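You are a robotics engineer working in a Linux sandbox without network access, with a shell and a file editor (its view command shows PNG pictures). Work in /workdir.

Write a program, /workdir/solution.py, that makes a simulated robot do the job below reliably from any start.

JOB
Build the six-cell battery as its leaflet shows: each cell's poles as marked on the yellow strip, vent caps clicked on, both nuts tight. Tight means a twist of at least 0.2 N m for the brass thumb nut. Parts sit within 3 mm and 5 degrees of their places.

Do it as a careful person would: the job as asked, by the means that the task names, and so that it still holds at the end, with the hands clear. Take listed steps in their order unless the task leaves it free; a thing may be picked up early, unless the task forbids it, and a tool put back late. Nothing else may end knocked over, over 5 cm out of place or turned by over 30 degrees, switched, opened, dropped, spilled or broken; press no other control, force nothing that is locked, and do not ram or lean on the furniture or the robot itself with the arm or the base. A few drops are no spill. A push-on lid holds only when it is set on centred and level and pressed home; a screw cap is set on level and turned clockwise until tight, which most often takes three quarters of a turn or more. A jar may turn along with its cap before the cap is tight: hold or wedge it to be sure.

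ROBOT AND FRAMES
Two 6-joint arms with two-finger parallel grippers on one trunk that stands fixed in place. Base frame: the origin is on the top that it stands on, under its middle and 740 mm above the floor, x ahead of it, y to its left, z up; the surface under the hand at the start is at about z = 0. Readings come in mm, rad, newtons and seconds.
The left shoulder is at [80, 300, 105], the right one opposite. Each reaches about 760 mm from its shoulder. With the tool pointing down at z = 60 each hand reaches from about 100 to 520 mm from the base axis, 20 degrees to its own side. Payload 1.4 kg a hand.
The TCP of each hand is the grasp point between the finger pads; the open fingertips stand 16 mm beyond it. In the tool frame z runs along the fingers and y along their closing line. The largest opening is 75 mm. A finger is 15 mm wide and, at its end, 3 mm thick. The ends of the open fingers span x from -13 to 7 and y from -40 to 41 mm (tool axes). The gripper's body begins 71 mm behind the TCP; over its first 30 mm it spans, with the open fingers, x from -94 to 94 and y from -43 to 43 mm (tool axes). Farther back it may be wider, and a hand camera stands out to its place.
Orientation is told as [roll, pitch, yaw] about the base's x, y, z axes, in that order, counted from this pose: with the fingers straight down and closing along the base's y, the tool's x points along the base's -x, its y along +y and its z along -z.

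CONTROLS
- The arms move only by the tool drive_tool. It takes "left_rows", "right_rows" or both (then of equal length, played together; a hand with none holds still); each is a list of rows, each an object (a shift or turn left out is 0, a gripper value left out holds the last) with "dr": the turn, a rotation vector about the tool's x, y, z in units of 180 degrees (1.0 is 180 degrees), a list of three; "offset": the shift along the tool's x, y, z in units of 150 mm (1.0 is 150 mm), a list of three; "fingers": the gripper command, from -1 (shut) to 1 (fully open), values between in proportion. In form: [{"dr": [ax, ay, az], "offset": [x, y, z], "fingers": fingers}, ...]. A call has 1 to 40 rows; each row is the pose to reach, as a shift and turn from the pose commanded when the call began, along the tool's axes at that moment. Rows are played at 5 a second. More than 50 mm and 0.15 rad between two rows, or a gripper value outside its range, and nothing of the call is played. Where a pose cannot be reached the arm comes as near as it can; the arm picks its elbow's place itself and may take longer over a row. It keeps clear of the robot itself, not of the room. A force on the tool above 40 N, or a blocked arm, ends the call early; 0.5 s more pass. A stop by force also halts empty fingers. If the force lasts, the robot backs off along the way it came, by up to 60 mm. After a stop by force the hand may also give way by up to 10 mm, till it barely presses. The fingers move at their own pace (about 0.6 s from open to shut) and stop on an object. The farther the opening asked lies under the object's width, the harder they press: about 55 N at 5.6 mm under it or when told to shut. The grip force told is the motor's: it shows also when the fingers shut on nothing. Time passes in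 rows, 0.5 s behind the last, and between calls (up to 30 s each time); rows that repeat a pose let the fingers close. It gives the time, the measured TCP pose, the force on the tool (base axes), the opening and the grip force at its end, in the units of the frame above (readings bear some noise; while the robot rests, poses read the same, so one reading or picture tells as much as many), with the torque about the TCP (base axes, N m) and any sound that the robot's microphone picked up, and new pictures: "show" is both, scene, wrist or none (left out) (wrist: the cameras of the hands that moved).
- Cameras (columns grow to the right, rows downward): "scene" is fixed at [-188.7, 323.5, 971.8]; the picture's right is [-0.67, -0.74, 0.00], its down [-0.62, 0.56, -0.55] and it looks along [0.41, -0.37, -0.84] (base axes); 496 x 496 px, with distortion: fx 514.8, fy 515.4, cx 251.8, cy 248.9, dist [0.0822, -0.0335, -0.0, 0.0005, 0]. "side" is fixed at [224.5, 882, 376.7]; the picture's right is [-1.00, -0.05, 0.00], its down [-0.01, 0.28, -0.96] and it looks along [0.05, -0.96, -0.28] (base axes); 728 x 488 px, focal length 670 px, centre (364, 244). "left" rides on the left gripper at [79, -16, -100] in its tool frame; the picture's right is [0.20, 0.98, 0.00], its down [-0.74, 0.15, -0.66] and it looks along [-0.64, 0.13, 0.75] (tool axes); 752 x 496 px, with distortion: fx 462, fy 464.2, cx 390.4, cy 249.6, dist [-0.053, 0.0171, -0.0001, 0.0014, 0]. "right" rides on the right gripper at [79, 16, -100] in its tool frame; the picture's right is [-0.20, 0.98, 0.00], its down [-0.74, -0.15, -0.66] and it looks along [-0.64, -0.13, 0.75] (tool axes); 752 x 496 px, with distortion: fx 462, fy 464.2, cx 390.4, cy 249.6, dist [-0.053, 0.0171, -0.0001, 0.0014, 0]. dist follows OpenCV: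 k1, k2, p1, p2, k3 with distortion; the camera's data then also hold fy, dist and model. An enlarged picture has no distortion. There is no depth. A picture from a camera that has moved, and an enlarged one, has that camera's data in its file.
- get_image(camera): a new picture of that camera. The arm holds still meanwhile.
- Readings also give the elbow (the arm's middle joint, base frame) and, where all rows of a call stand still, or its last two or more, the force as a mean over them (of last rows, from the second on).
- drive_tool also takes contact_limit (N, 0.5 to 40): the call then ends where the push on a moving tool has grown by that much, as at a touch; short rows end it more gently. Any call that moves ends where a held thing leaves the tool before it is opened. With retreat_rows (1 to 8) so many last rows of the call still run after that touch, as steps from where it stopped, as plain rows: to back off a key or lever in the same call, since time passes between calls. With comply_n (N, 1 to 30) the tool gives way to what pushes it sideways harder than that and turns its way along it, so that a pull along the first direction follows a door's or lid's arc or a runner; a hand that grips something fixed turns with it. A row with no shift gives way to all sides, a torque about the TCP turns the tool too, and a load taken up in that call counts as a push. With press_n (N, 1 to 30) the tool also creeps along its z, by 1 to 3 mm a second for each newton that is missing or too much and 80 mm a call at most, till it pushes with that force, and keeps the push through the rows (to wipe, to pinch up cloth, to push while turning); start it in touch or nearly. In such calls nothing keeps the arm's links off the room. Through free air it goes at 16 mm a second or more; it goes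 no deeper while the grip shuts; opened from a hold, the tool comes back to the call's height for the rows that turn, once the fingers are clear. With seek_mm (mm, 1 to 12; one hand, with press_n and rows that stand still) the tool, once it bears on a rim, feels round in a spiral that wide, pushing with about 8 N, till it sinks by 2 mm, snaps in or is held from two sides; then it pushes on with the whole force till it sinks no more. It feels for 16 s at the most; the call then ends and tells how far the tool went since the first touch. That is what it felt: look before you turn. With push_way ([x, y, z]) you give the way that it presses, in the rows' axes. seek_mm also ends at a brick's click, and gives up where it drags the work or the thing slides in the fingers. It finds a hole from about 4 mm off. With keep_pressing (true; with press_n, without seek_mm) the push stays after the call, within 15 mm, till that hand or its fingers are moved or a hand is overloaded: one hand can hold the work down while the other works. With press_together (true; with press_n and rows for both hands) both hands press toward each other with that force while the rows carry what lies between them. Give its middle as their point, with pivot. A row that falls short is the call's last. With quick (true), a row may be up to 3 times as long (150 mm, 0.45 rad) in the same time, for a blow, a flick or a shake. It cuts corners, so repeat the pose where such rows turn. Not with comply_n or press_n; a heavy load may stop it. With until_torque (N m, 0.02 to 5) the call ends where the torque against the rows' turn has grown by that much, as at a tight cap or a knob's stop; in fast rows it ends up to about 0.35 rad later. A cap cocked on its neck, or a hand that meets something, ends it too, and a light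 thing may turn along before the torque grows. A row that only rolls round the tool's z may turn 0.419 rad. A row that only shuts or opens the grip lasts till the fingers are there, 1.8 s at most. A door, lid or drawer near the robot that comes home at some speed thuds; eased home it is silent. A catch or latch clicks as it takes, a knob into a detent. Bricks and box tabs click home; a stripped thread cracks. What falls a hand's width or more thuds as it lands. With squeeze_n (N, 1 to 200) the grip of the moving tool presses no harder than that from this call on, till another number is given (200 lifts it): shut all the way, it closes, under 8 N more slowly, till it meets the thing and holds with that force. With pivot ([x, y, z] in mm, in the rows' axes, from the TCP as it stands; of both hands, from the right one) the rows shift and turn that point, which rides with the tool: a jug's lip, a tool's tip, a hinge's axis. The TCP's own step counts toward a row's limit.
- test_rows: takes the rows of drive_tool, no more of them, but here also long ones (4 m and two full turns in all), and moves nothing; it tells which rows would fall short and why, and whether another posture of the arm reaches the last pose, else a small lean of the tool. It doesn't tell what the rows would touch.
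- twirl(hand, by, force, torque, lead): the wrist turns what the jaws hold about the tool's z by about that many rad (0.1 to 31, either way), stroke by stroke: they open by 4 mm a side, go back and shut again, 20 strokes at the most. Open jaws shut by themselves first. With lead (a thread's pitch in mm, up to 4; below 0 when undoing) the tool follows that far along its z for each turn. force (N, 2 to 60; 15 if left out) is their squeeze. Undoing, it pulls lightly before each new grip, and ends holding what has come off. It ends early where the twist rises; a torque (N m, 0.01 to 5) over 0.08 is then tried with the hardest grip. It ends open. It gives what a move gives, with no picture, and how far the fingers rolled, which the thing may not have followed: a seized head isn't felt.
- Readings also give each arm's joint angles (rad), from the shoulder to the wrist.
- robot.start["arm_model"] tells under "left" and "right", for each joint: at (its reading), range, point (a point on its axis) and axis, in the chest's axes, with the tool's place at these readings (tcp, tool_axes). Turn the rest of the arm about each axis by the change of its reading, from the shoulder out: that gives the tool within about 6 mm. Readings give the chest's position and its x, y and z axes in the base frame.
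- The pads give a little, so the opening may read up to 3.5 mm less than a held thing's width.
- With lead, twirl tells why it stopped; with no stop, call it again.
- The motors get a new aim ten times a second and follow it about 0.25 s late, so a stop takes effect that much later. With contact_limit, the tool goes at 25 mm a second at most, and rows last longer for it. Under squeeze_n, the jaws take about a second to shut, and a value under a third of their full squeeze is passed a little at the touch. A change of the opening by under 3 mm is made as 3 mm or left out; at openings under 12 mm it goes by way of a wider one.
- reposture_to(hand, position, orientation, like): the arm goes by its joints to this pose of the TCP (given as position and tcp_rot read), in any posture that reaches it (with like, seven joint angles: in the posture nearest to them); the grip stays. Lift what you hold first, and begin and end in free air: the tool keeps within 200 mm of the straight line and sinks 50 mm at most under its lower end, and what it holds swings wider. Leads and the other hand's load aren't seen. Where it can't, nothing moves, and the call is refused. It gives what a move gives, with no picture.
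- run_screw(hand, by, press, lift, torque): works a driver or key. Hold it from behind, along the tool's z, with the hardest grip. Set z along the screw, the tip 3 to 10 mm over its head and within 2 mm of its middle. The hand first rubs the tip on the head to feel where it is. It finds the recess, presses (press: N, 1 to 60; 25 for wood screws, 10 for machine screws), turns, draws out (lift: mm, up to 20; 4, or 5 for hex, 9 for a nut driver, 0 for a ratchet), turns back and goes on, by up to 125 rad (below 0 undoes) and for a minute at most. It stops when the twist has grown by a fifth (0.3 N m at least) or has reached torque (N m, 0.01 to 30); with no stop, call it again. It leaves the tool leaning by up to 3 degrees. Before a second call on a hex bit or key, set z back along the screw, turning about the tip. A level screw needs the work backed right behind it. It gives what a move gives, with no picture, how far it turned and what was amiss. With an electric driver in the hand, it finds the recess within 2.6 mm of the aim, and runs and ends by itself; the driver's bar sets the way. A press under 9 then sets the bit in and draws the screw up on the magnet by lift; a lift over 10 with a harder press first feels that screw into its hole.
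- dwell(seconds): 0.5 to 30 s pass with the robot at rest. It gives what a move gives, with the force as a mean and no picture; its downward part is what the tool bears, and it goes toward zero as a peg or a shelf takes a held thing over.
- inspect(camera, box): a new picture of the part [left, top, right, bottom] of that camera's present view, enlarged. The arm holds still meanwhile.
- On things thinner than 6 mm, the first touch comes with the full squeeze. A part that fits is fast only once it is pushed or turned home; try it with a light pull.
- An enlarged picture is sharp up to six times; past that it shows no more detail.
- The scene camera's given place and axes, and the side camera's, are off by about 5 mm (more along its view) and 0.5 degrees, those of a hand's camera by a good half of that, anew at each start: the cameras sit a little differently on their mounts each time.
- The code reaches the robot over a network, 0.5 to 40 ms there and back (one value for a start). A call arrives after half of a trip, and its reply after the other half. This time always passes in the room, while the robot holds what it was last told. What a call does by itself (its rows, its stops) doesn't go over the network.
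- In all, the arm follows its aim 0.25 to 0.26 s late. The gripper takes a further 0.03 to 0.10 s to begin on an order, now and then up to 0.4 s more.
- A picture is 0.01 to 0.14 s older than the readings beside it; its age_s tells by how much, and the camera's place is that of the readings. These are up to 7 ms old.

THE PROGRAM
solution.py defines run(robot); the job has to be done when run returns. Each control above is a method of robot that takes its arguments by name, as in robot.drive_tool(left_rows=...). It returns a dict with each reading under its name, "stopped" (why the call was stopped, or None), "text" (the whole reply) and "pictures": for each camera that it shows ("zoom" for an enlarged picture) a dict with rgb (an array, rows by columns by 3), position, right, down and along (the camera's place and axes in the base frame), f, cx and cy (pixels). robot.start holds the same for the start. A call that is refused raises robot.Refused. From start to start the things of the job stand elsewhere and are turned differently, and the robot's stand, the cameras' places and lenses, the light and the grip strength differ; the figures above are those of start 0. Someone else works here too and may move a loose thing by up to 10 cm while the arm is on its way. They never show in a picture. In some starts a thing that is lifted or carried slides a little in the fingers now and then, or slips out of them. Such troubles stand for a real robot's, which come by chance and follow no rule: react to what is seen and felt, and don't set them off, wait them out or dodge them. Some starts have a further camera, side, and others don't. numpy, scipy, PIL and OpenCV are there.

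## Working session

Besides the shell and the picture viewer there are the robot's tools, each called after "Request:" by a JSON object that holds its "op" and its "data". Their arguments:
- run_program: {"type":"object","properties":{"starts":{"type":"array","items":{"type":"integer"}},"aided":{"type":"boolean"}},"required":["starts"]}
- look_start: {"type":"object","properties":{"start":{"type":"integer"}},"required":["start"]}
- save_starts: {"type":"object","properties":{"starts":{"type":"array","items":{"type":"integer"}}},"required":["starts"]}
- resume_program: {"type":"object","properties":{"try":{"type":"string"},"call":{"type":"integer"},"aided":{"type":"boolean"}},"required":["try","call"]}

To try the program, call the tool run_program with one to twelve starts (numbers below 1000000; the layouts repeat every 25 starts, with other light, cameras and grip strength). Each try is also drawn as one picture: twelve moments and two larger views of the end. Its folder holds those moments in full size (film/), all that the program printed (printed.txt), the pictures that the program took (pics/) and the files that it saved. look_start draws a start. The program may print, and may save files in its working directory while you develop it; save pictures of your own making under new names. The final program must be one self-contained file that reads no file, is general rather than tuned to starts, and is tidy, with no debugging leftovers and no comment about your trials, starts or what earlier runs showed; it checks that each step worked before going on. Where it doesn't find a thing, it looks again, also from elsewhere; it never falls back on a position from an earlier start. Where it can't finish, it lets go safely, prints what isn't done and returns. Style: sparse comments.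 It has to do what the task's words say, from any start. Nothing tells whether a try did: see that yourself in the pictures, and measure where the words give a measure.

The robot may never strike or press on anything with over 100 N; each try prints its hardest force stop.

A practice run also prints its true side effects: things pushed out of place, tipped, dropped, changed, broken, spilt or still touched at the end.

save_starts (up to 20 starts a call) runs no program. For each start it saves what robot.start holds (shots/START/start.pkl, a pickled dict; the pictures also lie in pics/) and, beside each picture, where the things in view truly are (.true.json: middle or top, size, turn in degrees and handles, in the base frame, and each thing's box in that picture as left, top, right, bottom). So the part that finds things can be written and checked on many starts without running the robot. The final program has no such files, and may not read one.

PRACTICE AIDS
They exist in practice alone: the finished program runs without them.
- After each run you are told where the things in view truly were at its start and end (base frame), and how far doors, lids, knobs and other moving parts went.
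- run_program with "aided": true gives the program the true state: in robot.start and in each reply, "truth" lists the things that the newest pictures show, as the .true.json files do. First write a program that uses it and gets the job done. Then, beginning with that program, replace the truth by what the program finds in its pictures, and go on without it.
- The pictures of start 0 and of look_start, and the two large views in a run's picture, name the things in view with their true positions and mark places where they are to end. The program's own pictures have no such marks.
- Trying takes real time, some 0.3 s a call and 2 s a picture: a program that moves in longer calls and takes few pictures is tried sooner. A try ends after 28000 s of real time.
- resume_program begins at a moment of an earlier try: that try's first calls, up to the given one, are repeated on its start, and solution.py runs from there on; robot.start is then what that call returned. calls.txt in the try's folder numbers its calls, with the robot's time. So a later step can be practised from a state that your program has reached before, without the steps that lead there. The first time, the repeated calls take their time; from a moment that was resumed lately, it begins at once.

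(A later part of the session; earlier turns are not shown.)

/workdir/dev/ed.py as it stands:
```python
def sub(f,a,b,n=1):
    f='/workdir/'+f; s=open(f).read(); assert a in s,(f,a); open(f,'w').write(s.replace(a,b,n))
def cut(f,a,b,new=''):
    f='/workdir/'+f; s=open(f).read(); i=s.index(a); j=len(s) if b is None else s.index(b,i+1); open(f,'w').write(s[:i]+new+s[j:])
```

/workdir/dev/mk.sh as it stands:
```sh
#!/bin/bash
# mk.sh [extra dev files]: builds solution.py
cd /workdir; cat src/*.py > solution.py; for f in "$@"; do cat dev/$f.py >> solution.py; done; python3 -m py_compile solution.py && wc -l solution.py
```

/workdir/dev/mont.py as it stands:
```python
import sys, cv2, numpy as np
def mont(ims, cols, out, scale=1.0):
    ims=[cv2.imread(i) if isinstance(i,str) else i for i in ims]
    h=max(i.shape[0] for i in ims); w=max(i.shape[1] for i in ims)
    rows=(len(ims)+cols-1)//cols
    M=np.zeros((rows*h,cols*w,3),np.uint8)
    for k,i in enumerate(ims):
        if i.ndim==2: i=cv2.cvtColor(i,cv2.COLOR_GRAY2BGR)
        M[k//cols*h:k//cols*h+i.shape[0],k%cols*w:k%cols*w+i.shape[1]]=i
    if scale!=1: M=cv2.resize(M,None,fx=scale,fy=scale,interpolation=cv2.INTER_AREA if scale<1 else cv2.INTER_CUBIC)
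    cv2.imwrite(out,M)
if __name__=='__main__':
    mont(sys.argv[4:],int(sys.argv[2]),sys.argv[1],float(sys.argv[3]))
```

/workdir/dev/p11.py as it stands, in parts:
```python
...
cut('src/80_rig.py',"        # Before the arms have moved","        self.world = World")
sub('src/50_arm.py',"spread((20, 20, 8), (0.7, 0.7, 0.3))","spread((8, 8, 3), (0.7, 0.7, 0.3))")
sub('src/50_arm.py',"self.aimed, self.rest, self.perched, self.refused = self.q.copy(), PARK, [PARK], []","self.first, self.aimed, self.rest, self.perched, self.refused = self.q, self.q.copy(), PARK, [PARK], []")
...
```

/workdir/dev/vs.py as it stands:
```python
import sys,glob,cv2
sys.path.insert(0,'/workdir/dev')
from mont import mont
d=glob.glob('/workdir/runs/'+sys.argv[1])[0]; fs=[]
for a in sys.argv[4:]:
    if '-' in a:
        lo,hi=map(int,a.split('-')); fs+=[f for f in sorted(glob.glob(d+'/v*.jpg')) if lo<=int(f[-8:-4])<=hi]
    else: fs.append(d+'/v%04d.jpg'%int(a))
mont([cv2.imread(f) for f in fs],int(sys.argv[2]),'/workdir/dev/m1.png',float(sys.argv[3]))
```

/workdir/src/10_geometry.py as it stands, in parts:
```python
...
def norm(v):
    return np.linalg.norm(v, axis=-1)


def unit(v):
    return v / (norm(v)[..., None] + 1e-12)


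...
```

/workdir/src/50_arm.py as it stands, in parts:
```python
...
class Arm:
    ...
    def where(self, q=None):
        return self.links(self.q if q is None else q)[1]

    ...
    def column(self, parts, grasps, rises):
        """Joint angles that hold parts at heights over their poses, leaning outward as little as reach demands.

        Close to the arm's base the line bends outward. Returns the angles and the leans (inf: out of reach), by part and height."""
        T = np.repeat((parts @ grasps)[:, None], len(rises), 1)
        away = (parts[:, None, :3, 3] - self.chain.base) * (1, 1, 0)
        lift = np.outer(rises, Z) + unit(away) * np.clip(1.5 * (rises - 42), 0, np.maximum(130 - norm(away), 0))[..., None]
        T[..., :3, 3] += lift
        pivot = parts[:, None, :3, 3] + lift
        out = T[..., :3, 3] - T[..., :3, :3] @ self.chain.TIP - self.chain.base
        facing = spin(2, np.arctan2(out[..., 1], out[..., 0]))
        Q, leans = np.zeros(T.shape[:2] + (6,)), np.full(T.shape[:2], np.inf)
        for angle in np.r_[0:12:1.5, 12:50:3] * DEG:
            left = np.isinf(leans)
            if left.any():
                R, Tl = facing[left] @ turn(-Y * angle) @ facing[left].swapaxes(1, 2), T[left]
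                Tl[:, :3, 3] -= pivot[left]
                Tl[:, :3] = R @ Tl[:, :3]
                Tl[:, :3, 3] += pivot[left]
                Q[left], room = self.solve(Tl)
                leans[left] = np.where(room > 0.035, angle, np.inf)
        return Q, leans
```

```bash
cd /workdir/dev; cat > p17.py <<'E'
from ed import *
sub('src/50_arm.py',"        lift = np.outer(rises, Z) + unit(away) * np.clip(1.5 * (rises - 42), 0, np.maximum(130 - norm(away), 0))[..., None]\n",
"""        straight = np.where(grasps[..., 2, 3:] > 50, 42, 21)
        lift = np.outer(rises, Z) + unit(away) * np.clip(1.5 * (rises - straight), 0, np.maximum(130 - norm(away), 0))[..., None]
""")
E
python3 p17.py; export OMP_NUM_THREADS=1; python3 t61.py
```

```text
137 (0, 0) 8.3s cost 15.7 right 6.0 True tilt -30 slant 30 w 19.0 vent cap 1 [ 1.  1.  2. 10. 22. 26.] [10, array([-0.09, -0.23]), 18, 18]
137 (-5, 0) 7.6s cost 21.5 right 6.0 True tilt -30 slant 30 w 19.0 vent cap 1 [-1.  0. -0.  6. 18. 24.] [13, array([-0.11, -0.34]), 18, 18]
137 (5, 0) 6.9s cost 7.2 right 6.0 True tilt -30 slant -12 w 18.1 vent cap 1 [ 2.  2.  2. 12. 22. 49.] [18, array([-0.03, -0.32]), 18, 18]
138 (0, 0) 8.8s cost 5.1 right 6.0 True tilt -30 slant -12 w 18.1 vent cap 1 [ 7.  7.  7. 17. 30. 46.] [18, array([-0.12, -0.31]), 18, 18]
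138 (-5, 0) 3.8s cost 14.4 right 4.0 False tilt -30 slant 0 w 16.0 vent cap 1 [ 4.  3. -0.  8. 25. 47.] [18, array([-0.22, -0.23]), 18, 18]
138 (5, 0) 6.7s cost 5.6 right 6.0 True tilt -30 slant -12 w 18.1 vent cap 1 [ 6.  7.  7. 19. 31. 41.] [18, array([-0.02, -0.24]), 18, 13]
138 (0, 0) 3.6s cost 5.4 right 6.0 True tilt 43 slant 12 w 18.1 vent cap 1 [225. 224. 223. 220. 217. 204.] [18, array([-0.11, -0.26]), 18, 18]
138 (-5, 0) 3.5s cost 5.5 right 6.0 True tilt 43 slant 12 w 18.1 vent cap 1 [224. 223. 221. 219. 211. 196.] [18, array([-0.11, -0.26]), 18, 18]
138 (5, 0) 3.7s cost 5.4 right 6.0 True tilt 43 slant 12 w 18.1 vent cap 1 [226. 225. 223. 221. 219. 210.] [18, array([-0.11, -0.26]), 18, 18]
139 (0, 0) 5.8s cost 7.1 right 6.0 True tilt -30 slant 22 w 18.9 vent cap 1 [ 7.  8.  9. 17. 27. 33.] [18, array([ 0.11, -0.26]), 18, 18]
139 (-5, 0) 5.8s cost 6.6 right 6.0 True tilt -15 slant -22 w 18.9 vent cap 1 [ 7.  7.  5. 17. 34. 41.] [18, array([-0.01, -0.28]), 18, 18]
139 (5, 0) 5.7s cost 7.2 right 6.0 True tilt -30 slant 22 w 18.9 vent cap 1 [ 6.  7.  5. 13. 24. 29.] [18, array([ 0.11, -0.26]), 18, 18]
```

```bash
cd /workdir; cp -r src bak/src_g; dev/mk.sh hooks r_job
```

```text
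2619 solution.py
```

Request:
{"op": "run_program", "data": {"starts": [162,163,164,142,140,141]}}

```text
start 162: the program ran to its end; ended at 823 s after 429 calls; force stops 0; side effects: none; picture: runs/037_start162/film.png
truly, at the start (base frame, mm): blue cell carrier middle [284.0, -33.0, 72.0], turned -92.0 degrees; wet cell middle [196.0, 225.0, 53.0], turned 67.0 degrees; wet cell middle [231.0, 322.0, 53.0], turned 85.0 degrees; wet cell middle [182.0, 1.0, 53.0], turned -10.0 degrees; wet cell middle [355.0, 392.0, 53.0], turned 165.0 degrees; wet cell middle [442.0, 200.0, 53.0], turned 2.0 degrees; wet cell middle [267.0, 252.0, 53.0], turned -179.0 degrees; cell link middle [279.0, -306.0, 12.0], turned -145.0 degrees; cell link middle [214.0, -79.0, 12.0], turned -86.0 degrees; cell link middle [63.0, -142.0, 12.0], turned 85.0 degrees; cell link middle [196.0, -387.0, 12.0], turned -140.0 degrees; cell link middle [122.0, -101.0, 12.0], turned -81.0 degrees; clear cover middle [424.0, -22.0, 20.0], turned -87.0 degrees; vent cap middle [204.0, -189.0, 8.0], turned -55.0 degrees; vent cap middle [160.0, -145.0, 8.0], turned -13.0 degrees; vent cap middle [-10.0, -291.0, 8.0], turned 13.0 degrees
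truly, at the end (base frame, mm): blue cell carrier middle [284.0, -33.0, 72.0], turned -92.0 degrees; wet cell middle [280.0, -138.0, 61.0], turned 88.0 degrees; wet cell middle [283.0, -54.0, 61.0], turned 88.0 degrees; wet cell middle [281.0, -96.0, 61.0], turned -92.0 degrees; wet cell middle [286.0, 30.0, 61.0], turned 88.0 degrees; wet cell middle [287.0, 72.0, 61.0], turned -92.0 degrees; wet cell middle [285.0, -12.0, 61.0], turned -92.0 degrees; cell link middle [279.0, -306.0, 12.0], turned -145.0 degrees; cell link middle [214.0, -79.0, 12.0], turned -86.0 degrees; cell link middle [63.0, -142.0, 12.0], turned 85.0 degrees; cell link middle [196.0, -387.0, 12.0], turned -140.0 degrees; cell link middle [122.0, -101.0, 12.0], turned -81.0 degrees; clear cover middle [424.0, -22.0, 20.0], turned -87.0 degrees; vent cap middle [287.0, 72.0, 106.0], turned -116.0 degrees; vent cap middle [286.0, 30.0, 106.0], turned 19.0 degrees; vent cap middle [-10.0, -291.0, 8.0], turned 13.0 degrees
Giving up: no cap can be brought to its place
Not done: vent cap 3 is not in place; link 1-2 is not in place; link 3-4 is not in place; link 5-6 is not in place; link

start 163: the program ran to its end; ended at 787 s after 465 calls; force stops 0; side effects: none; picture: runs/037_start163/film.png
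truly, at the start (base frame, mm): blue cell carrier middle [308.0, -144.0, 72.0], turned -92.0 degrees; wet cell middle [233.0, 122.0, 53.0], turned 38.0 degrees; wet cell middle [59.0, 138.0, 53.0], turned -104.0 degrees; wet cell middle [95.0, -75.0, 53.0], turned -118.0 degrees; wet cell middle [237.0, 53.0, 53.0], turned 76.0 degrees; wet cell middle [407.0, 144.0, 53.0], turned 68.0 degrees; wet cell middle [497.0, 198.0, 53.0], turned 63.0 degrees; cell link middle [152.0, -476.0, 12.0], turned 110.0 degrees; cell link middle [455.0, -438.0, 12.0], turned -87.0 degrees; cell link middle [460.0, -543.0, 12.0], turned 26.0 degrees; cell link middle [229.0, -411.0, 12.0], turned 7.0 degrees; cell link middle [91.0, -174.0, 12.0], turned 29.0 degrees; clear cover middle [484.0, -188.0, 20.0], turned -91.0 degrees; vent cap middle [134.0, -303.0, 8.0], turned 27.0 degrees; vent cap middle [380.0, -284.0, 8.0], turned 31.0 degrees; vent cap middle [428.0, -253.0, 8.0], turned 139.0 degrees
truly, at the end (base frame, mm): blue cell carrier middle [308.0, -144.0, 72.0], turned -92.0 degrees; wet cell middle [306.0, -248.0, 61.0], turned 89.0 degrees; wet cell middle [311.0, -39.0, 61.0], turned -92.0 degrees; wet cell middle [309.0, -123.0, 61.0], turned -92.0 degrees; wet cell middle [307.0, -207.0, 61.0], turned -92.0 degrees; wet cell middle [310.0, -80.0, 61.0], turned 88.0 degrees; wet cell middle [307.0, -165.0, 61.0], turned 88.0 degrees; cell link middle [152.0, -476.0, 12.0], turned 110.0 degrees; cell link middle [455.0, -438.0, 12.0], turned -87.0 degrees; cell link middle [460.0, -543.0, 12.0], turned 26.0 degrees; cell link middle [229.0, -411.0, 12.0], turned 7.0 degrees; cell link middle [91.0, -174.0, 12.0], turned 29.0 degrees; clear cover middle [484.0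, -188.0, 20.0], turned -91.0 degrees; vent cap middle [306.0, -248.0, 106.0], turned -32.0 degrees; vent cap middle [311.0, -39.0, 106.0], turned -29.0 degrees; vent cap middle [310.0, -80.0, 106.0], turned 48.0 degrees
SystemError('too long')

start 164: the program ran to its end; ended at 720 s after 435 calls; force stops 0; side effects: none; picture: runs/037_start164/film.png
truly, at the start (base frame, mm): blue cell carrier middle [346.0, -60.0, 72.0], turned -102.0 degrees; wet cell middle [227.0, -18.0, 53.0], turned 169.0 degrees; wet cell middle [140.0, -9.0, 53.0], turned 123.0 degrees; wet cell middle [436.0, 256.0, 53.0], turned 150.0 degrees; wet cell middle [571.0, 250.0, 53.0], turned -34.0 degrees; wet cell middle [308.0, 161.0, 53.0], turned -109.0 degrees; wet cell middle [77.0, 99.0, 53.0], turned 123.0 degrees; cell link middle [79.0, -115.0, 12.0], turned -47.0 degrees; cell link middle [470.0, -421.0, 12.0], turned -12.0 degrees; cell link middle [385.0, -279.0, 12.0], turned -148.0 degrees; cell link middle [542.0, -388.0, 12.0], turned 57.0 degrees; cell link middle [165.0, -439.0, 12.0], turned -130.0 degrees; clear cover middle [479.0, -47.0, 20.0], turned -90.0 degrees; vent cap middle [187.0, -157.0, 8.0], turned 141.0 degrees; vent cap middle [462.0, -324.0, 8.0], turned -24.0 degrees; vent cap middle [130.0, -338.0, 8.0], turned -160.0 degrees
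truly, at the end (base frame, mm): blue cell carrier middle [346.0, -60.0, 72.0], turned -102.0 degrees; wet cell middle [332.0, -122.0, 61.0], turned -102.0 degrees; wet cell middle [323.0, -163.0, 61.0], turned 77.0 degrees; wet cell middle [359.0, 1.0, 61.0], turned 77.0 degrees; wet cell middle [368.0, 42.0, 61.0], turned -102.0 degrees; wet cell middle [350.0, -40.0, 61.0], turned -103.0 degrees; wet cell middle [341.0, -81.0, 61.0], turned 77.0 degrees; cell link middle [79.0, -115.0, 12.0], turned -47.0 degrees; cell link middle [470.0, -421.0, 12.0], turned -12.0 degrees; cell link middle [385.0, -279.0, 12.0], turned -148.0 degrees; cell link middle [542.0, -388.0, 12.0], turned 57.0 degrees; cell link middle [165.0, -439.0, 12.0], turned -130.0 degrees; clear cover middle [479.0, -47.0, 20.0], turned -90.0 degrees; vent cap middle [155.0, -266.0, 8.0], turned 167.0 degrees; vent cap middle [350.0, -40.0, 106.0], turned -4.0 degrees; vent cap middle [359.0, 1.0, 106.0], turned 3.0 degrees
SystemError('too long')

start 142: the program ran to its end; ended at 2006 s after 1186 calls; force stops 0; side effects: none; picture: runs/037_start142/film.png
truly, at the start (base frame, mm): blue cell carrier middle [250.0, -32.0, 72.0], turned -177.0 degrees; wet cell middle [125.0, -177.0, 53.0], turned -89.0 degrees; wet cell middle [339.0, 181.0, 53.0], turned -64.0 degrees; wet cell middle [268.0, 88.0, 53.0], turned -21.0 degrees; wet cell middle [52.0, 94.0, 53.0], turned -26.0 degrees; wet cell middle [302.0, -227.0, 53.0], turned 174.0 degrees; wet cell middle [481.0, 163.0, 53.0], turned 77.0 degrees; cell link middle [132.0, -561.0, 12.0], turned -174.0 degrees; cell link middle [420.0, -445.0, 12.0], turned -108.0 degrees; cell link middle [330.0, -129.0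, 12.0], turned -106.0 degrees; cell link middle [307.0, -459.0, 12.0], turned -162.0 degrees; cell link middle [206.0, -247.0, 12.0], turned -78.0 degrees; clear cover middle [468.0, -43.0, 20.0], turned 90.0 degrees; vent cap middle [466.0, -482.0, 8.0], turned -56.0 degrees; vent cap middle [396.0, -324.0, 8.0], turned 43.0 degrees; vent cap middle [52.0, -442.0, 8.0], turned -82.0 degrees
truly, at the end (base frame, mm): blue cell carrier middle [250.0, -32.0, 72.0], turned -177.0 degrees; wet cell middle [313.0, -28.0, 61.0], turned 3.0 degrees; wet cell middle [188.0, -35.0, 60.0], turned -176.0 degrees; wet cell middle [146.0, -38.0, 60.0], turned 3.0 degrees; wet cell middle [355.0, -26.0, 61.0], turned -177.0 degrees; wet cell middle [271.0, -31.0, 61.0], turned -176.0 degrees; wet cell middle [229.0, -33.0, 60.0], turned 3.0 degrees; cell link middle [207.0, -16.0, 112.0], turned 3.0 degrees; cell link middle [334.0, -45.0, 113.0], turned 3.0 degrees; cell link middle [290.0, -12.0, 113.0], turned -175.0 degrees; cell link middle [251.0, -50.0, 112.0], turned -177.0 degrees; cell link middle [167.0, -55.0, 112.0], turned -177.0 degrees; clear cover middle [250.0, -34.0, 144.0], turned -177.0 degrees; vent cap middle [188.0, -35.0, 106.0], turned 71.0 degrees; vent cap middle [146.0, -38.0, 106.0], turned 137.0 degrees; vent cap middle [313.0, -28.0, 106.0], turned 96.0 degrees
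The battery is built.

start 140: the program ran to its end; ended at 1568 s after 929 calls; force stops 0; side effects: none; picture: runs/037_start140/film.png
truly, at the start (base frame, mm): blue cell carrier middle [351.0, 91.0, 72.0], turned -93.0 degrees; wet cell middle [407.0, 318.0, 53.0], turned -102.0 degrees; wet cell middle [296.0, 300.0, 53.0], turned -31.0 degrees; wet cell middle [85.0, 66.0, 53.0], turned 149.0 degrees; wet cell middle [591.0, 385.0, 53.0], turned 156.0 degrees; wet cell middle [236.0, 210.0, 53.0], turned 118.0 degrees; wet cell middle [506.0, 373.0, 53.0], turned -109.0 degrees; cell link middle [582.0, -340.0, 12.0], turned 74.0 degrees; cell link middle [201.0, -130.0, 12.0], turned -96.0 degrees; cell link middle [146.0, -17.0, 12.0], turned -168.0 degrees; cell link middle [311.0, -304.0, 12.0], turned 67.0 degrees; cell link middle [236.0, -9.0, 12.0], turned -171.0 degrees; clear cover middle [466.0, 47.0, 20.0], turned 87.0 degrees; vent cap middle [499.0, -228.0, 8.0], turned -133.0 degrees; vent cap middle [192.0, -262.0, 8.0], turned 99.0 degrees; vent cap middle [284.0, -378.0, 8.0], turned 13.0 degrees
truly, at the end (base frame, mm): blue cell carrier middle [351.0, 91.0, 72.0], turned -93.0 degrees; wet cell middle [352.0, 112.0, 60.0], turned -93.0 degrees; wet cell middle [355.0, 195.0, 61.0], turned -93.0 degrees; wet cell middle [353.0, 153.0, 60.0], turned 87.0 degrees; wet cell middle [349.0, 70.0, 60.0], turned 87.0 degrees; cell link middle [336.0, 133.0, 112.0], turned -92.0 degrees; cell link middle [368.0, 90.0, 112.0], turned -93.0 degrees; cell link middle [372.0, 174.0, 113.0], turned -92.0 degrees; cell link middle [331.0, 50.0, 112.0], turned 88.0 degrees; cell link middle [364.0, 6.0, 112.0],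 turned -93.0 degrees; clear cover middle [351.0, 92.0, 144.0], turned 88.0 degrees; vent cap middle [348.0, 28.0, 106.0], turned -111.0 degrees; vent cap middle [349.0, 69.0, 106.0], turned -168.0 degrees; vent cap middle [353.0, 153.0, 106.0], turned 134.0 degrees; vent cap middle [352.0, 112.0, 106.0], turned 27.0 degrees; vent cap middle [355.0, 195.0, 106.0], turned -94.0 degrees
The battery is built.

start 141: the program ran to its end; ended at 1656 s after 1005 calls; force stops 0; side effects: none; picture: runs/037_start141/film.png
truly, at the start (base frame, mm): blue cell carrier middle [360.0, 13.0, 72.0], turned 84.0 degrees; wet cell middle [449.0, 338.0, 53.0], turned 128.0 degrees; wet cell middle [85.0, 36.0, 53.0], turned 12.0 degrees; wet cell middle [354.0, -184.0, 53.0], turned -90.0 degrees; wet cell middle [246.0, 256.0, 53.0], turned 126.0 degrees; wet cell middle [323.0, 234.0, 53.0], turned 10.0 degrees; wet cell middle [396.0, 251.0, 53.0], turned 73.0 degrees; cell link middle [414.0, -477.0, 12.0], turned 35.0 degrees; cell link middle [474.0, -312.0, 12.0], turned 141.0 degrees; cell link middle [419.0, -412.0, 12.0], turned 168.0 degrees; cell link middle [247.0, -249.0, 12.0], turned -116.0 degrees; cell link middle [312.0, -432.0, 12.0], turned -19.0 degrees; clear cover middle [470.0, -73.0, 20.0], turned -89.0 degrees; vent cap middle [483.0, -255.0, 8.0], turned 90.0 degrees; vent cap middle [327.0, -338.0, 8.0], turned -168.0 degrees; vent cap middle [334.0, -285.0, 8.0], turned -4.0 degrees
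truly, at the end (base frame, mm): blue cell carrier middle [360.0, 13.0, 72.0], turned 84.0 degrees; wet cell middle [357.0, -7.0, 60.0], turned 85.0 degrees; wet cell middle [361.0, 34.0, 60.0], turned -96.0 degrees; wet cell middle [354.0, -49.0, 60.0], turned -96.0 degrees; wet cell middle [349.0, -91.0, 60.0], turned 84.0 degrees; wet cell middle [370.0, 118.0, 60.0], turned -96.0 degrees; wet cell middle [366.0, 76.0, 60.0], turned 84.0 degrees; cell link middle [372.0, -30.0, 112.0], turned -95.0 degrees; cell link middle [341.0, 16.0, 112.0], turned -95.0 degrees; cell link middle [351.0, 99.0, 112.0], turned -96.0 degrees; cell link middle [381.0, 54.0, 112.0], turned -96.0 degrees; cell link middle [334.0, -68.0, 112.0], turned 84.0 degrees; clear cover middle [361.0, 14.0, 144.0], turned -96.0 degrees; vent cap middle [370.0, 118.0, 106.0], turned -75.0 degrees; vent cap middle [349.0, -91.0, 106.0], turned -3.0 degrees; vent cap middle [361.0, 34.0, 106.0], turned -175.0 degrees
The battery is built.
```

```bash
cd /workdir; cat dev/sum.sh; dev/sum.sh '037*' 170
```

```text
#!/bin/bash
for d in /workdir/runs/$1; do echo "== $(basename $d)"; grep -h "Trying\|Giving\|STOP\|Not done\|The battery\|^END\|Error\|RECOVER\|insert.* False\|heard: [^s]\|not back" $d/log.txt | cut -c1-${2:-170}; done
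== 037_start140
  insert 340-349 0.4s vent cap 2 False off [1.47 3.85 0.58 0.  ] rel [-0.27  1.44  3.85] F [-0.4  0.4  6.7] q [ 1.04  0.87  0.62  1.19 -0.27 -0.52]
The battery is built.
END 929 1567.7 real 2255
== 037_start141
  insert 584-592 0.7s the cover False off [ 1.24 18.89  0.6   0.03] rel [ 0.51  1.16 18.89] F [0.9 0.7 4.5] q [0.76 0.37 1.17 1.13 0.32 0.66]
  insert 595-604 1.0s the cover False off [ 1.92 19.67  0.97  0.03] rel [-1.93 -0.02 19.67] F [-0.4 -3.1  1.1] q [0.76 0.38 1.15 1.16 0.32 0.66]
  insert 607-619 1.0s the cover False off [ 3.   19.48  0.59  0.43] rel [-1.58  2.58 19.48] F [2.1 0.8 3.6] q [0.76 0.39 1.14 1.16 0.33 0.68]
  insert 622-630 0.7s the cover False off [ 4.64 17.34  1.02  0.11] rel [-3.98 -2.35 17.35] F [0.3 0.1 4.3] q [0.76 0.36 1.18 1.14 0.32 0.65]
  insert 633-646 1.0s the cover False off [ 2.62 18.97  0.87  0.44] rel [-1.97  1.74 18.97] F [-1.7  0.2  3.7] q [0.76 0.39 1.14 1.16 0.34 0.66]
The battery is built.
END 1005 1656.2 real 2408
== 037_start142
   STOP 214 stopped in row 5 (right hand): the held thing left the tool; the commanded pose is now the measured one
Trying again: the right arm was stopped: stopped in row 5 (right hand): the held thing left the tool; the commanded pose is now the measured one
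RECOVER 214 387.9 [('right', array([ 125., -178.,  165.]), 0.0)]
  insert 391-397 0.4s vent cap 4 False off [0.71 6.67 0.54 0.  ] rel [-0.7   0.1   6.67] F [-0.2 -0.6  5.3] q [ 0.7   0.14  1.76  1.29  0.26 -1.56]
  insert 399-405 0.4s vent cap 4 False off [1.35 7.9  1.55 0.  ] rel [ 1.2  -0.61  7.9 ] F [-0.3 -0.4  5. ] q [ 0.7   0.12  1.76  1.29  0.25 -1.63]
  insert 407-413 0.4s vent cap 4 False off [0.75 5.91 1.84 0.  ] rel [0.58 0.5  5.91] F [ 0.1 -0.7  6.9] q [ 0.7   0.13  1.77  1.28  0.27 -1.64]
  insert 415-420 0.4s vent cap 4 False off [1.59 7.04 2.41 0.  ] rel [ 1.41 -0.75  7.04] F [-0.9 -0.2  5.7] q [ 0.7   0.13  1.77  1.29  0.26 -1.68]
  insert 422-429 0.4s vent cap 4 False off [0.91 6.2  0.83 0.  ] rel [-0.85  0.31  6.2 ] F [-0.9 -0.8  5.6] q [ 0.7   0.13  1.77  1.28  0.27 -1.58]
  insert 431-436 0.3s vent cap 4 False off [1.03 8.72 1.46 0.  ] rel [ 0.73 -0.72  8.72] F [-0.5 -0.3  4.4] q [ 0.69  0.12  1.77  1.29  0.25 -1.62]
  insert 438-445 0.4s vent cap 4 False off [1.18 6.   0.9  0.  ] rel [ 1.03 -0.58  6.  ] F [-0.4 -0.8  4.8] q [ 0.7   0.14  1.76  1.28  0.28 -1.59]
Trying again: vent cap 4 does not go in
RECOVER 447 719.4 [('right', array([231., -37., 127.]), 14.5)]
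  insert 453-459 0.4s vent cap 4 False off [1.34 6.01 1.8  0.  ] rel [-0.86  1.04  6.01] F [0.8 1.  7.3] q [ 0.7   0.13  1.77  1.28  0.27 -1.62]
  insert 461-468 0.3s vent cap 4 False off [1.26 6.59 1.21 0.  ] rel [-0.78  1.    6.58] F [-0.4 -0.3  4.8] q [ 0.7   0.12  1.78  1.27  0.26 -1.63]
  insert 470-478 0.3s vent cap 4 False off [1.12 6.21 1.88 0.  ] rel [ 1.13 -0.11  6.21] F [-1.   0.2  5.1] q [ 0.7   0.13  1.78  1.27  0.27 -1.65]
  insert 480-486 0.4s vent cap 4 False off [0.97 6.96 1.57 0.  ] rel [ 0.97 -0.13  6.95] F [-1.7  0.1  3.8] q [ 0.7   0.12  1.78  1.27  0.26 -1.65]
  insert 488-495 0.4s vent cap 4 False off [1.22 7.   0.88 0.  ] rel [ 1.19 -0.3   6.99] F [-0.7 -0.7  5.8] q [ 0.7   0.13  1.77  1.28  0.26 -1.59]
  insert 497-503 0.4s vent cap 4 False off [0.53 8.51 1.12 0.  ] rel [ 0.52 -0.17  8.51] F [-0.2 -0.2  4.5] q [ 0.7   0.11  1.77  1.28  0.25 -1.59]
  insert 505-514 0.4s vent cap 4 False off [1.05 6.08 0.51 0.  ] rel [ 0.96 -0.45  6.08] F [0.9 1.3 6. ] q [ 0.7   0.13  1.77  1.27  0.27 -1.57]
Trying again: vent cap 4 does not go in
RECOVER 516 787.6 [('right', array([231., -37., 127.]), 14.5)]
Trying again: the right arm fell short of its aim
RECOVER 556 874.2 [('right', array([  55., -447.,   52.]), 38.4)]
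The battery is built.
END 1186 2006.1 real 3180
== 037_start162
Trying again: no free way for the right arm
RECOVER 377 576.5 [('right', array([ 276., -138.,  178.]), 26.7)]
Trying again: no free way for the right arm
RECOVER 379 587.9 [('right', array([ 277., -138.,  188.]), 40.5)]
Trying again: no free way for the right arm
RECOVER 381 604.1 [('right', array([ 278., -138.,  197.]), 40.5)]
Trying again: no free way for the right arm
RECOVER 383 619.6 [('right', array([ 278., -139.,  206.]), 40.5)]
Trying again: the right arm fell short of its aim
RECOVER 395 667.3 [('right', array([ -18., -285.,   35.]), 24.6)]
Trying again: the right arm fell short of its aim
RECOVER 401 688.6 [('right', array([ -23., -289.,   43.]), 19.5)]
Trying again: no way to take the cap as it now lies
RECOVER 406 705.3 [('right', array([ -57., -288.,   73.]), 40.5)]
Trying again: the right arm fell short of its aim
RECOVER 413 742.9 [('right', array([ -30., -289.,   50.]), 19.5)]
Trying again: no free way for the right arm
RECOVER 415 744.1 [('right', array([ -30., -289.,   52.]), 19.5)]
Giving up: no cap can be brought to its place
RECOVER 424 814.5 [('left', array([  -4., -124.,  168.]), 39.6)]
Not done: vent cap 3 is not in place; link 1-2 is not in place; link 3-4 is not in place; link 5-6 is not in place; link 2-3 is not in place; link 4-5 is not in place; th
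END 429 822.8 real 1130
== 037_start163
   STOP 67 stopped in row 5 (right hand): the held thing left the tool; the commanded pose is now the measured one
Trying again: the right arm was stopped: stopped in row 5 (right hand): the held thing left the tool; the commanded pose is now the measured one
RECOVER 67 138.0 [('right', array([ 95., -76., 179.]), 0.0)]
   STOP 403 stopped in row 3 (right hand): the held thing left the tool; the commanded pose is now the measured one
Trying again: the right arm was stopped: stopped in row 3 (right hand): the held thing left the tool; the commanded pose is now the measured one
RECOVER 403 674.4 [('right', array([ 624., -444.,   62.]), 0.0)]
Trying again: the fingers missed the cap
RECOVER 425 716.7 [('right', array([ 648., -444.,   26.]), 0.0)]
Trying again: the cap was not seen well
RECOVER 439 735.5 [('right', array([ 537., -390.,   77.]), 41.0)]
Trying again: no cap can be brought to its place
RECOVER 443 744.7 [('right', array([ 552., -486.,  185.]), 41.0)]
Trying again: no cap can be brought to its place
RECOVER 447 755.2 [('right', array([ 595., -313.,  201.]), 41.0)]
Trying again: no cap can be brought to its place
RECOVER 451 761.6 [('right', array([ 588., -387.,  237.]), 41.0)]
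Trying again: no cap can be brought to its place
RECOVER 455 773.2 [('right', array([ 600., -469.,  284.]), 41.0)]
Trying again: no cap can be brought to its place
RECOVER 459 780.2 [('right', array([ 433., -501.,  178.]), 41.0)]
Trying again: no cap can be brought to its place
RECOVER 463 785.6 [('right', array([ 407., -376.,  202.]), 41.0)]
    if D.n>D.most or D.troubles>D.patience: raise SystemError('too long')
SystemError: too long
END 465 787.5 real 1033
== 037_start164
   STOP 187 stopped in row 6 (left hand): the held thing left the tool; the commanded pose is now the measured one
   SOUND 187 heard: thud
Trying again: the left arm was stopped: stopped in row 6 (left hand): the held thing left the tool; the commanded pose is now the measured one
RECOVER 187 304.9 [('left', array([ 212., -129.,  167.]), 0.0)]
Trying again: no way to take the cap as it now lies
RECOVER 197 348.5 [('left', array([ 236., -193.,   73.]), 37.0)]
Trying again: out of the right arm's reach
RECOVER 331 550.6 [('right', array([355.,   6., 184.]), 14.4)]
Trying again: no cap can be brought to its place
RECOVER 356 586.2 [('right', array([ 177., -149.,  213.]), 40.2)]
Trying again: the cap does not lie as it did
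RECOVER 360 597.0 [('right', array([ 189., -331.,   78.]), 37.2)]
Trying again: the fingers did not get round the cap
RECOVER 373 619.3 [('right', array([ 159., -268.,   26.]), 36.8)]
Trying again: the fingers did not get round the cap
RECOVER 388 641.4 [('right', array([ 158., -270.,   26.]), 36.8)]
Trying again: the fingers did not get round the cap
RECOVER 402 662.6 [('right', array([ 156., -270.,   25.]), 36.8)]
Trying again: the fingers did not get round the cap
RECOVER 418 685.0 [('right', array([ 155., -270.,   26.]), 37.0)]
Trying again: the fingers did not get round the cap
RECOVER 433 716.5 [('right', array([ 159., -265.,   26.]), 37.0)]
    if D.n>D.most or D.troubles>D.patience: raise SystemError('too long')
SystemError: too long
END 435 719.9 real 937
```

```bash
cd /workdir; sed -n '/ADVANCE 17[0-9]/,/RECOVER 402/p' runs/037_start164/log.txt | cut -c1-210 | grep -v "^   look.*W.*=.*=.*=.*=" | head -190
```

```text
ADVANCE 178 t=286 cpu=54 done 6 things 22
  choose 178-178 4.0s cost 2.6 left cap at [ 188. -158.] -> ['vent cap 1', 'vent cap 2', 'vent cap 3', 'vent cap 4', 'vent cap 5', 'vent cap 6']
   look 182 W car=75 cel!0 lin=76 cap=96
   settle 182 0 [ 1.2  1.  -1.   0.5 -0.  -1.5] -> [ 1.2  1.  -1.   0.5 -0.  -1.5] True
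   settle 183 0 [-0.5 -0.3 -0.5  0.3 -0.4  0. ] -> [-0.5 -0.3 -0.5  0.3 -0.4  0. ] True
  hold 184-184 0.0s w 14.6 q [-1.29  0.51  1.59  0.5  -0.16 -0.21]
   look 186 W car=75 cel=69 cap=80
  take 178-186 1.5s w 14.6 in hand [ 6.58 -0.11 19.84] [-0.48  0.   -0.88]
   STOP 187 stopped in row 6 (left hand): the held thing left the tool; the commanded pose is now the measured one
   SOUND 187 heard: thud
Trying again: the left arm was stopped: stopped in row 6 (left hand): the held thing left the tool; the commanded pose is now the measured one
RECOVER 187 304.9 [('left', array([ 212., -129.,  167.]), 0.0)]
   forget cap [ 213.82 -134.48  146.55]
   found cap [ 221. -220.] z 26 up [-0.86 -0.23  0.46] 0.75 call 191
ADVANCE 195 t=318 cpu=64 done 6 things 22
  choose 195-195 23.5s cost -10.5 left cap at [ 219. -228.] -> [('a free spot', 210.0, 80.0, 0)]
Trying again: no way to take the cap as it now lies
RECOVER 197 348.5 [('left', array([ 236., -193.,   73.]), 37.0)]
ADVANCE 199 t=351 cpu=89 done 6 things 22
  choose 199-199 2.9s cost 3.2 right cap at [ 349. -389.] -> ['vent cap 1', 'vent cap 2', 'vent cap 3', 'vent cap 4', 'vent cap 5', 'vent cap 6']
   settle 204 0 [ 0.5 -0.7  0.1 -0.2  0.1 -1.6] -> [ 0.5 -0.7  0.1 -0.2  0.1 -1.6] True
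   settle 205 0 [ 0.4 -0.7  0.1 -0.2 -0.  -0.2] -> [ 0.4 -0.7  0.1 -0.2 -0.  -0.2] True
  hold 206-206 0.0s w 14.8 q [-0.35  0.12  2.1   0.71 -0.11 -0.66]
   look 208 W lin=76 cap=86 lin=74
  take 199-208 1.7s w 14.8 in hand [ 2.1   0.02 19.1 ] [-0.19  0.   -0.98]
   found link [ 385. -280.] z 11 up [ 0. -0.  1.] 0.90 call 210
   settle 212 2 [ 0.4 -3.2 -5.5  0.5 -0.5 -0.3] -> [ 0.3 -0.1 -0.8  1.8 -1.  -2.5] True
   settle 215 0 [-0.2 -0.4 -1.1  1.9 -0.9 -2.4] -> [-0.2 -0.4 -1.1  1.9 -0.9 -2.4] True
   SOUND 220 heard: snap
  insert 212-221 0.4s vent cap 5 True off [0.93 0.25 3.11 0.  ] rel [-0.73  0.58  0.26] F [-0.2 -1.4  0.5] q [ 0.59  0.19  1.62  1.17 -0.13 -0.69]
  check 224-226 0.4s vent cap 5 off [0.7  1.5  0.97 0.  ] rel [ 0.02 -0.7   1.5 ]
ADVANCE 226 t=394 cpu=96 done 7 things 22
  choose 226-226 2.2s cost 2.6 right cap at [ 463. -326.] -> ['vent cap 1', 'vent cap 2', 'vent cap 3', 'vent cap 4', 'vent cap 6']
   look 228 W lin=93 lin=84 cap=84
   look 230 W lin=76 lin=77 cap=84
   settle 230 0 [ 0.3 -2.  -1.5 -0.1  0.2 -0.7] -> [ 0.3 -2.  -1.5 -0.1  0.2 -0.7] True
   settle 231 1 [-0.5 -1.3 -0.9 -0.   0.1 -0.2] -> [ 0.3 -0.9 -0.8  0.3 -0.2 -1.6] True
  hold 233-233 0.0s w 14.6 q [-0.04  0.35  1.82  0.59 -0.16 -0.39]
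   look 235 W lin=82 lin=91 cap=74
  take 226-235 1.3s w 14.6 in hand [ 4.07  0.02 20.31] [-0.35 -0.   -0.94]
   settle 239 3 [ 1.7 -3.5 -3.8  0.4 -0.8 -0.1] -> [ 0.2 -0.3  0.6  2.  -0.6 -1.1] True
   settle 243 0 [-0.6 -0.3 -0.2  2.  -0.4 -1.1] -> [-0.6 -0.3 -0.2  2.  -0.4 -1.1] True
   SOUND 248 heard: snap
  insert 239-249 0.4s vent cap 3 True off [1.13 0.51 2.74 0.  ] rel [-0.82  0.77  0.51] F [0.3 0.  1.2] q [ 0.81  0.35  1.4   1.14 -0.29 -0.88]
   look 253 W car!0 cov=90 cel=77 cap=68
  check 252-254 0.3s vent cap 3 off [0.4  1.12 1.02 0.  ] rel [ 0.07 -0.4   1.12]
ADVANCE 254 t=431 cpu=102 done 8 things 22
  choose 254-254 2.5s cost 2.9 right cap at [ 272. -363.] -> ['vent cap 1', 'vent cap 2', 'vent cap 4', 'vent cap 6']
   settle 258 0 [ 1.5 -0.5  2.2 -0.4 -0.9  0.1] -> [ 1.5 -0.5  2.2 -0.4 -0.9  0.1] True
   settle 259 1 [ 1.1 -1.1  1.1 -0.2 -0.4 -0.2] -> [-0.4 -0.8 -0.2  0.7  0.2  0.9] True
  hold 261-261 0.0s w 14.8 q [-0.12 -0.42  2.58  0.58 -0.39 -0.77]
   look 263 W lin=79 lin=76 cap=71 lin!45
  take 254-263 1.8s w 14.8 in hand [ 5.87 -0.07 19.41] [-0.48 -0.   -0.88]
   look 267 W car=52 cov=58 cel!47 cap!33
   settle 267 2 [ 2.1 -2.8  0.6  1.  -1.  -0.3] -> [ 0.   0.1  0.6  2.2 -0.1 -1.5] True
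   look 270 W car=53 cov=79 cel=62 cap!40
   settle 270 0 [ 0.3 -0.1  0.7  2.2 -0.1 -1.6] -> [ 0.3 -0.1  0.7  2.2 -0.1 -1.6] True
   SOUND 276 heard: snap
  insert 267-277 0.6s vent cap 1 True off [1.54 0.14 2.7  0.  ] rel [-0.99  1.19  0.15] F [-0.4 -0.2  0.1] q [ 0.93  0.47  1.27  0.92 -0.28 -0.47]
  check 280-282 0.3s vent cap 1 off [0.44 0.89 0.82 0.  ] rel [ 0.24 -0.37  0.89]
ADVANCE 282 t=471 cpu=109 done 9 things 22
  choose 282-282 2.0s cost 3.0 right cap at [ 368. -329.] -> ['vent cap 2', 'vent cap 4', 'vent cap 6']
   settle 286 1 [ 1.7 -1.   3.3 -0.1 -0.5 -0.4] -> [-0.5  0.7 -2.6  0.6  0.6 -0.3] True
   settle 288 3 [ 0.6 -0.5  1.2 -0.  -0.2  0.2] -> [ 0.2 -1.  -0.2 -0.2  0.1 -0.4] True
  hold 292-292 0.0s w 14.4 q [-0.14  0.14  2.07  0.82 -0.16 -1.34]
   look 294 W lin=84 nut=78 cap=88
  take 282-294 1.6s w 14.4 in hand [ 1.68  0.04 18.97] [-0.19  0.   -0.98]
   settle 298 4 [ 0.6 -2.8 -3.7  0.6 -0.8 -0.3] -> [-0.2 -0.1 -0.7  1.9 -1.1 -1.8] True
   settle 303 0 [-0.3  0.1 -0.2  2.  -1.1 -1.9] -> [-0.3  0.1 -0.2  2.  -1.1 -1.9] True
   SOUND 308 heard: snap
  insert 298-309 0.4s vent cap 6 True off [ 0.7  -0.03  3.02  0.  ] rel [-0.59  0.38 -0.03] F [-0.4 -0.6  1.7] q [ 0.5   0.08  1.74  1.14 -0.12 -0.6 ]
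  check 312-314 0.3s vent cap 6 off [0.54 1.36 0.79 0.  ] rel [-0.15  0.52  1.36]
ADVANCE 314 t=514 cpu=114 done 10 things 22
  choose 314-314 1.4s none
  choose 314-314 1.0s none
  choose 314-314 2.8s cost 6.4 right cap at [ 128. -341.] -> ['vent cap 2', 'vent cap 4']
   look 318 W lin=65 nut=82 cap!38 cap=79
   settle 318 1 [ 2.5 -0.4  0.3 -0.5 -0.3 -1.8] -> [-0.1 -0.  -2.1  1.1  1.  -0.9] True
   settle 320 6 [ 1.8 -1.1 -2.2 -0.3 -0.6 -0. ] -> [ 1.4 -1.  -2.2 -0.4 -0.8 -0.3] False
  hold 327-327 0.0s w 14.4 q [-0.53  0.13  2.41  1.17  0.11  0.6 ]
   look 329 W car!42 lin=88 cap=63 cap=49 nut!3 nut!15
  take 314-329 6.6s w 14.4 in hand [-6.22 -0.09 25.35] [ 0.44 -0.01 -0.9 ]
Trying again: out of the right arm's reach
RECOVER 331 550.6 [('right', array([355.,   6., 184.]), 14.4)]
ADVANCE 333 t=552 cpu=127 done 10 things 22
   settle 337 2 [ 0.4 -1.8 -0.   0.7 -0.5  2.4] -> [ 0.5 -0.1 -0.4 -0.3  0.2  4.7] True
   settle 340 0 [ 0.3 -0.3 -0.4 -0.4  0.2  5.9] -> [ 0.3 -0.3 -0.4 -0.4  0.2  5.9] True
   SOUND 346 heard: snap
  insert 337-347 0.5s vent cap 2 True off [0.84 1.23 0.61 0.  ] rel [-0.84  0.08  1.23] F [1.3 0.4 2.3] q [ 1.12  0.5   1.35  1.21 -0.47  1.59]
  check 350-352 0.3s vent cap 2 off [0.14 0.5  0.63 0.  ] rel [-0.03  0.14  0.5 ]
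ADVANCE 352 t=574 cpu=129 done 11 things 22
  choose 352-352 0.7s none
  choose 352-352 0.6s none
  choose 352-352 0.3s none
  choose 352-352 0.6s none
  choose 352-352 0.3s none
   forget cap [ 221.25 -245.63    8.18]
   found cap [ 155. -267.] z 8 up [-1. -0.  0.] 0.85 call 356
Trying again: no cap can be brought to its place
RECOVER 356 586.2 [('right', array([ 177., -149.,  213.]), 40.2)]
ADVANCE 358 t=588 cpu=135 done 11 things 22
  choose 358-358 3.1s cost 2.9 right cap at [ 152. -275.] -> [('a free spot', 219.0, -8.0, 90)]
   forget cap [ 152.72 -274.      7.94]
   found cap [ 155. -265.] z 8 up [-1.  0. -0.] 0.80 call 360
Trying again: the cap does not lie as it did
RECOVER 360 597.0 [('right', array([ 189., -331.,   78.]), 37.2)]
ADVANCE 362 t=601 cpu=140 done 11 things 22
  choose 362-362 4.6s cost 3.5 right cap at [ 157. -258.] -> [('a free spot', 221.0, 8.0, 90)]
   look 366 W nut=66 cap=82 lin=70
   settle 366 0 [ 0.2 -0.1 -0.  -0.   0.  -0.9] -> [ 0.2 -0.1 -0.  -0.   0.  -0.9] True
   settle 367 6 [ 2.9  0.4 -7.6  0.4 -1.1  0.4] -> [ 2.7 -0.3 -7.3  0.5 -2.8 -0. ] False
Trying again: the fingers did not get round the cap
RECOVER 373 619.3 [('right', array([ 159., -268.,   26.]), 36.8)]
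ADVANCE 375 t=622 cpu=146 done 11 things 22
  choose 375-375 5.2s cost 6.1 right cap at [ 157. -258.] -> [('a free spot', 225.0, 6.0, 90)]
   look 380 W nut=65 cap=75 lin=70
   settle 380 1 [ 1.9  1.8  0.8  0.3 -0.3  0.1] -> [-0.3  0.2 -1.1 -0.4  1.2 -0.2] True
   settle 382 6 [ 3.7 -0.4 -7.9  0.2 -1.2  1. ] -> [ 3.1 -0.2 -7.7 -0.  -1.2  0.3] False
Trying again: the fingers did not get round the cap
RECOVER 388 641.4 [('right', array([ 158., -270.,   26.]), 36.8)]
ADVANCE 390 t=644 cpu=153 done 11 things 22
  choose 390-390 5.6s cost 7.6 right cap at [ 158. -259.] -> [('a free spot', 224.0, 7.0, 90)]
   look 394 W nut=61 cap=56 lin=74
   settle 394 1 [ 3.8  0.7  4.8  0.5 -0.7 -0.1] -> [-1.9 -0.3  0.   0.5  0.2 -0.6] True
   settle 396 6 [ 3.9  0.  -7.5  0.2 -0.8  0.1] -> [ 5.1 -0.4 -6.9 -0.  -2.2  0.3] False
Trying again: the fingers did not get round the cap
RECOVER 402 662.6 [('right', array([ 156., -270.,   25.]), 36.8)]
```

```bash
cd /workdir; export OMP_NUM_THREADS=1; cat dev/t42.py; python3 dev/vs.py 037_start164 3 0.62 186-197; cp dev/m1.png dev/m2.png; python3 dev/vs.py 037_start164 3 0.62 353-380
```

```text
from replay import *
for f in sys.argv[1:]:
    job=load(f); job.planner.__dict__.setdefault('askew',False); P=job.planner
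    places=next(l for ps in job.steps if (l:=[p for p in ps if not p.part]))
    t=time.time(); cost,arm,part,targets,later=job.loosely(lambda:P.choose(job.world.loose(places[0].kind),places))
    print(f,time.time()-t,cost,part and np.isfinite(cost) and (arm.name,part.kind,part.T[:3,3],[(p.name,p.where()[:3,3]) for p in targets]),P.spare,P.askew)
```

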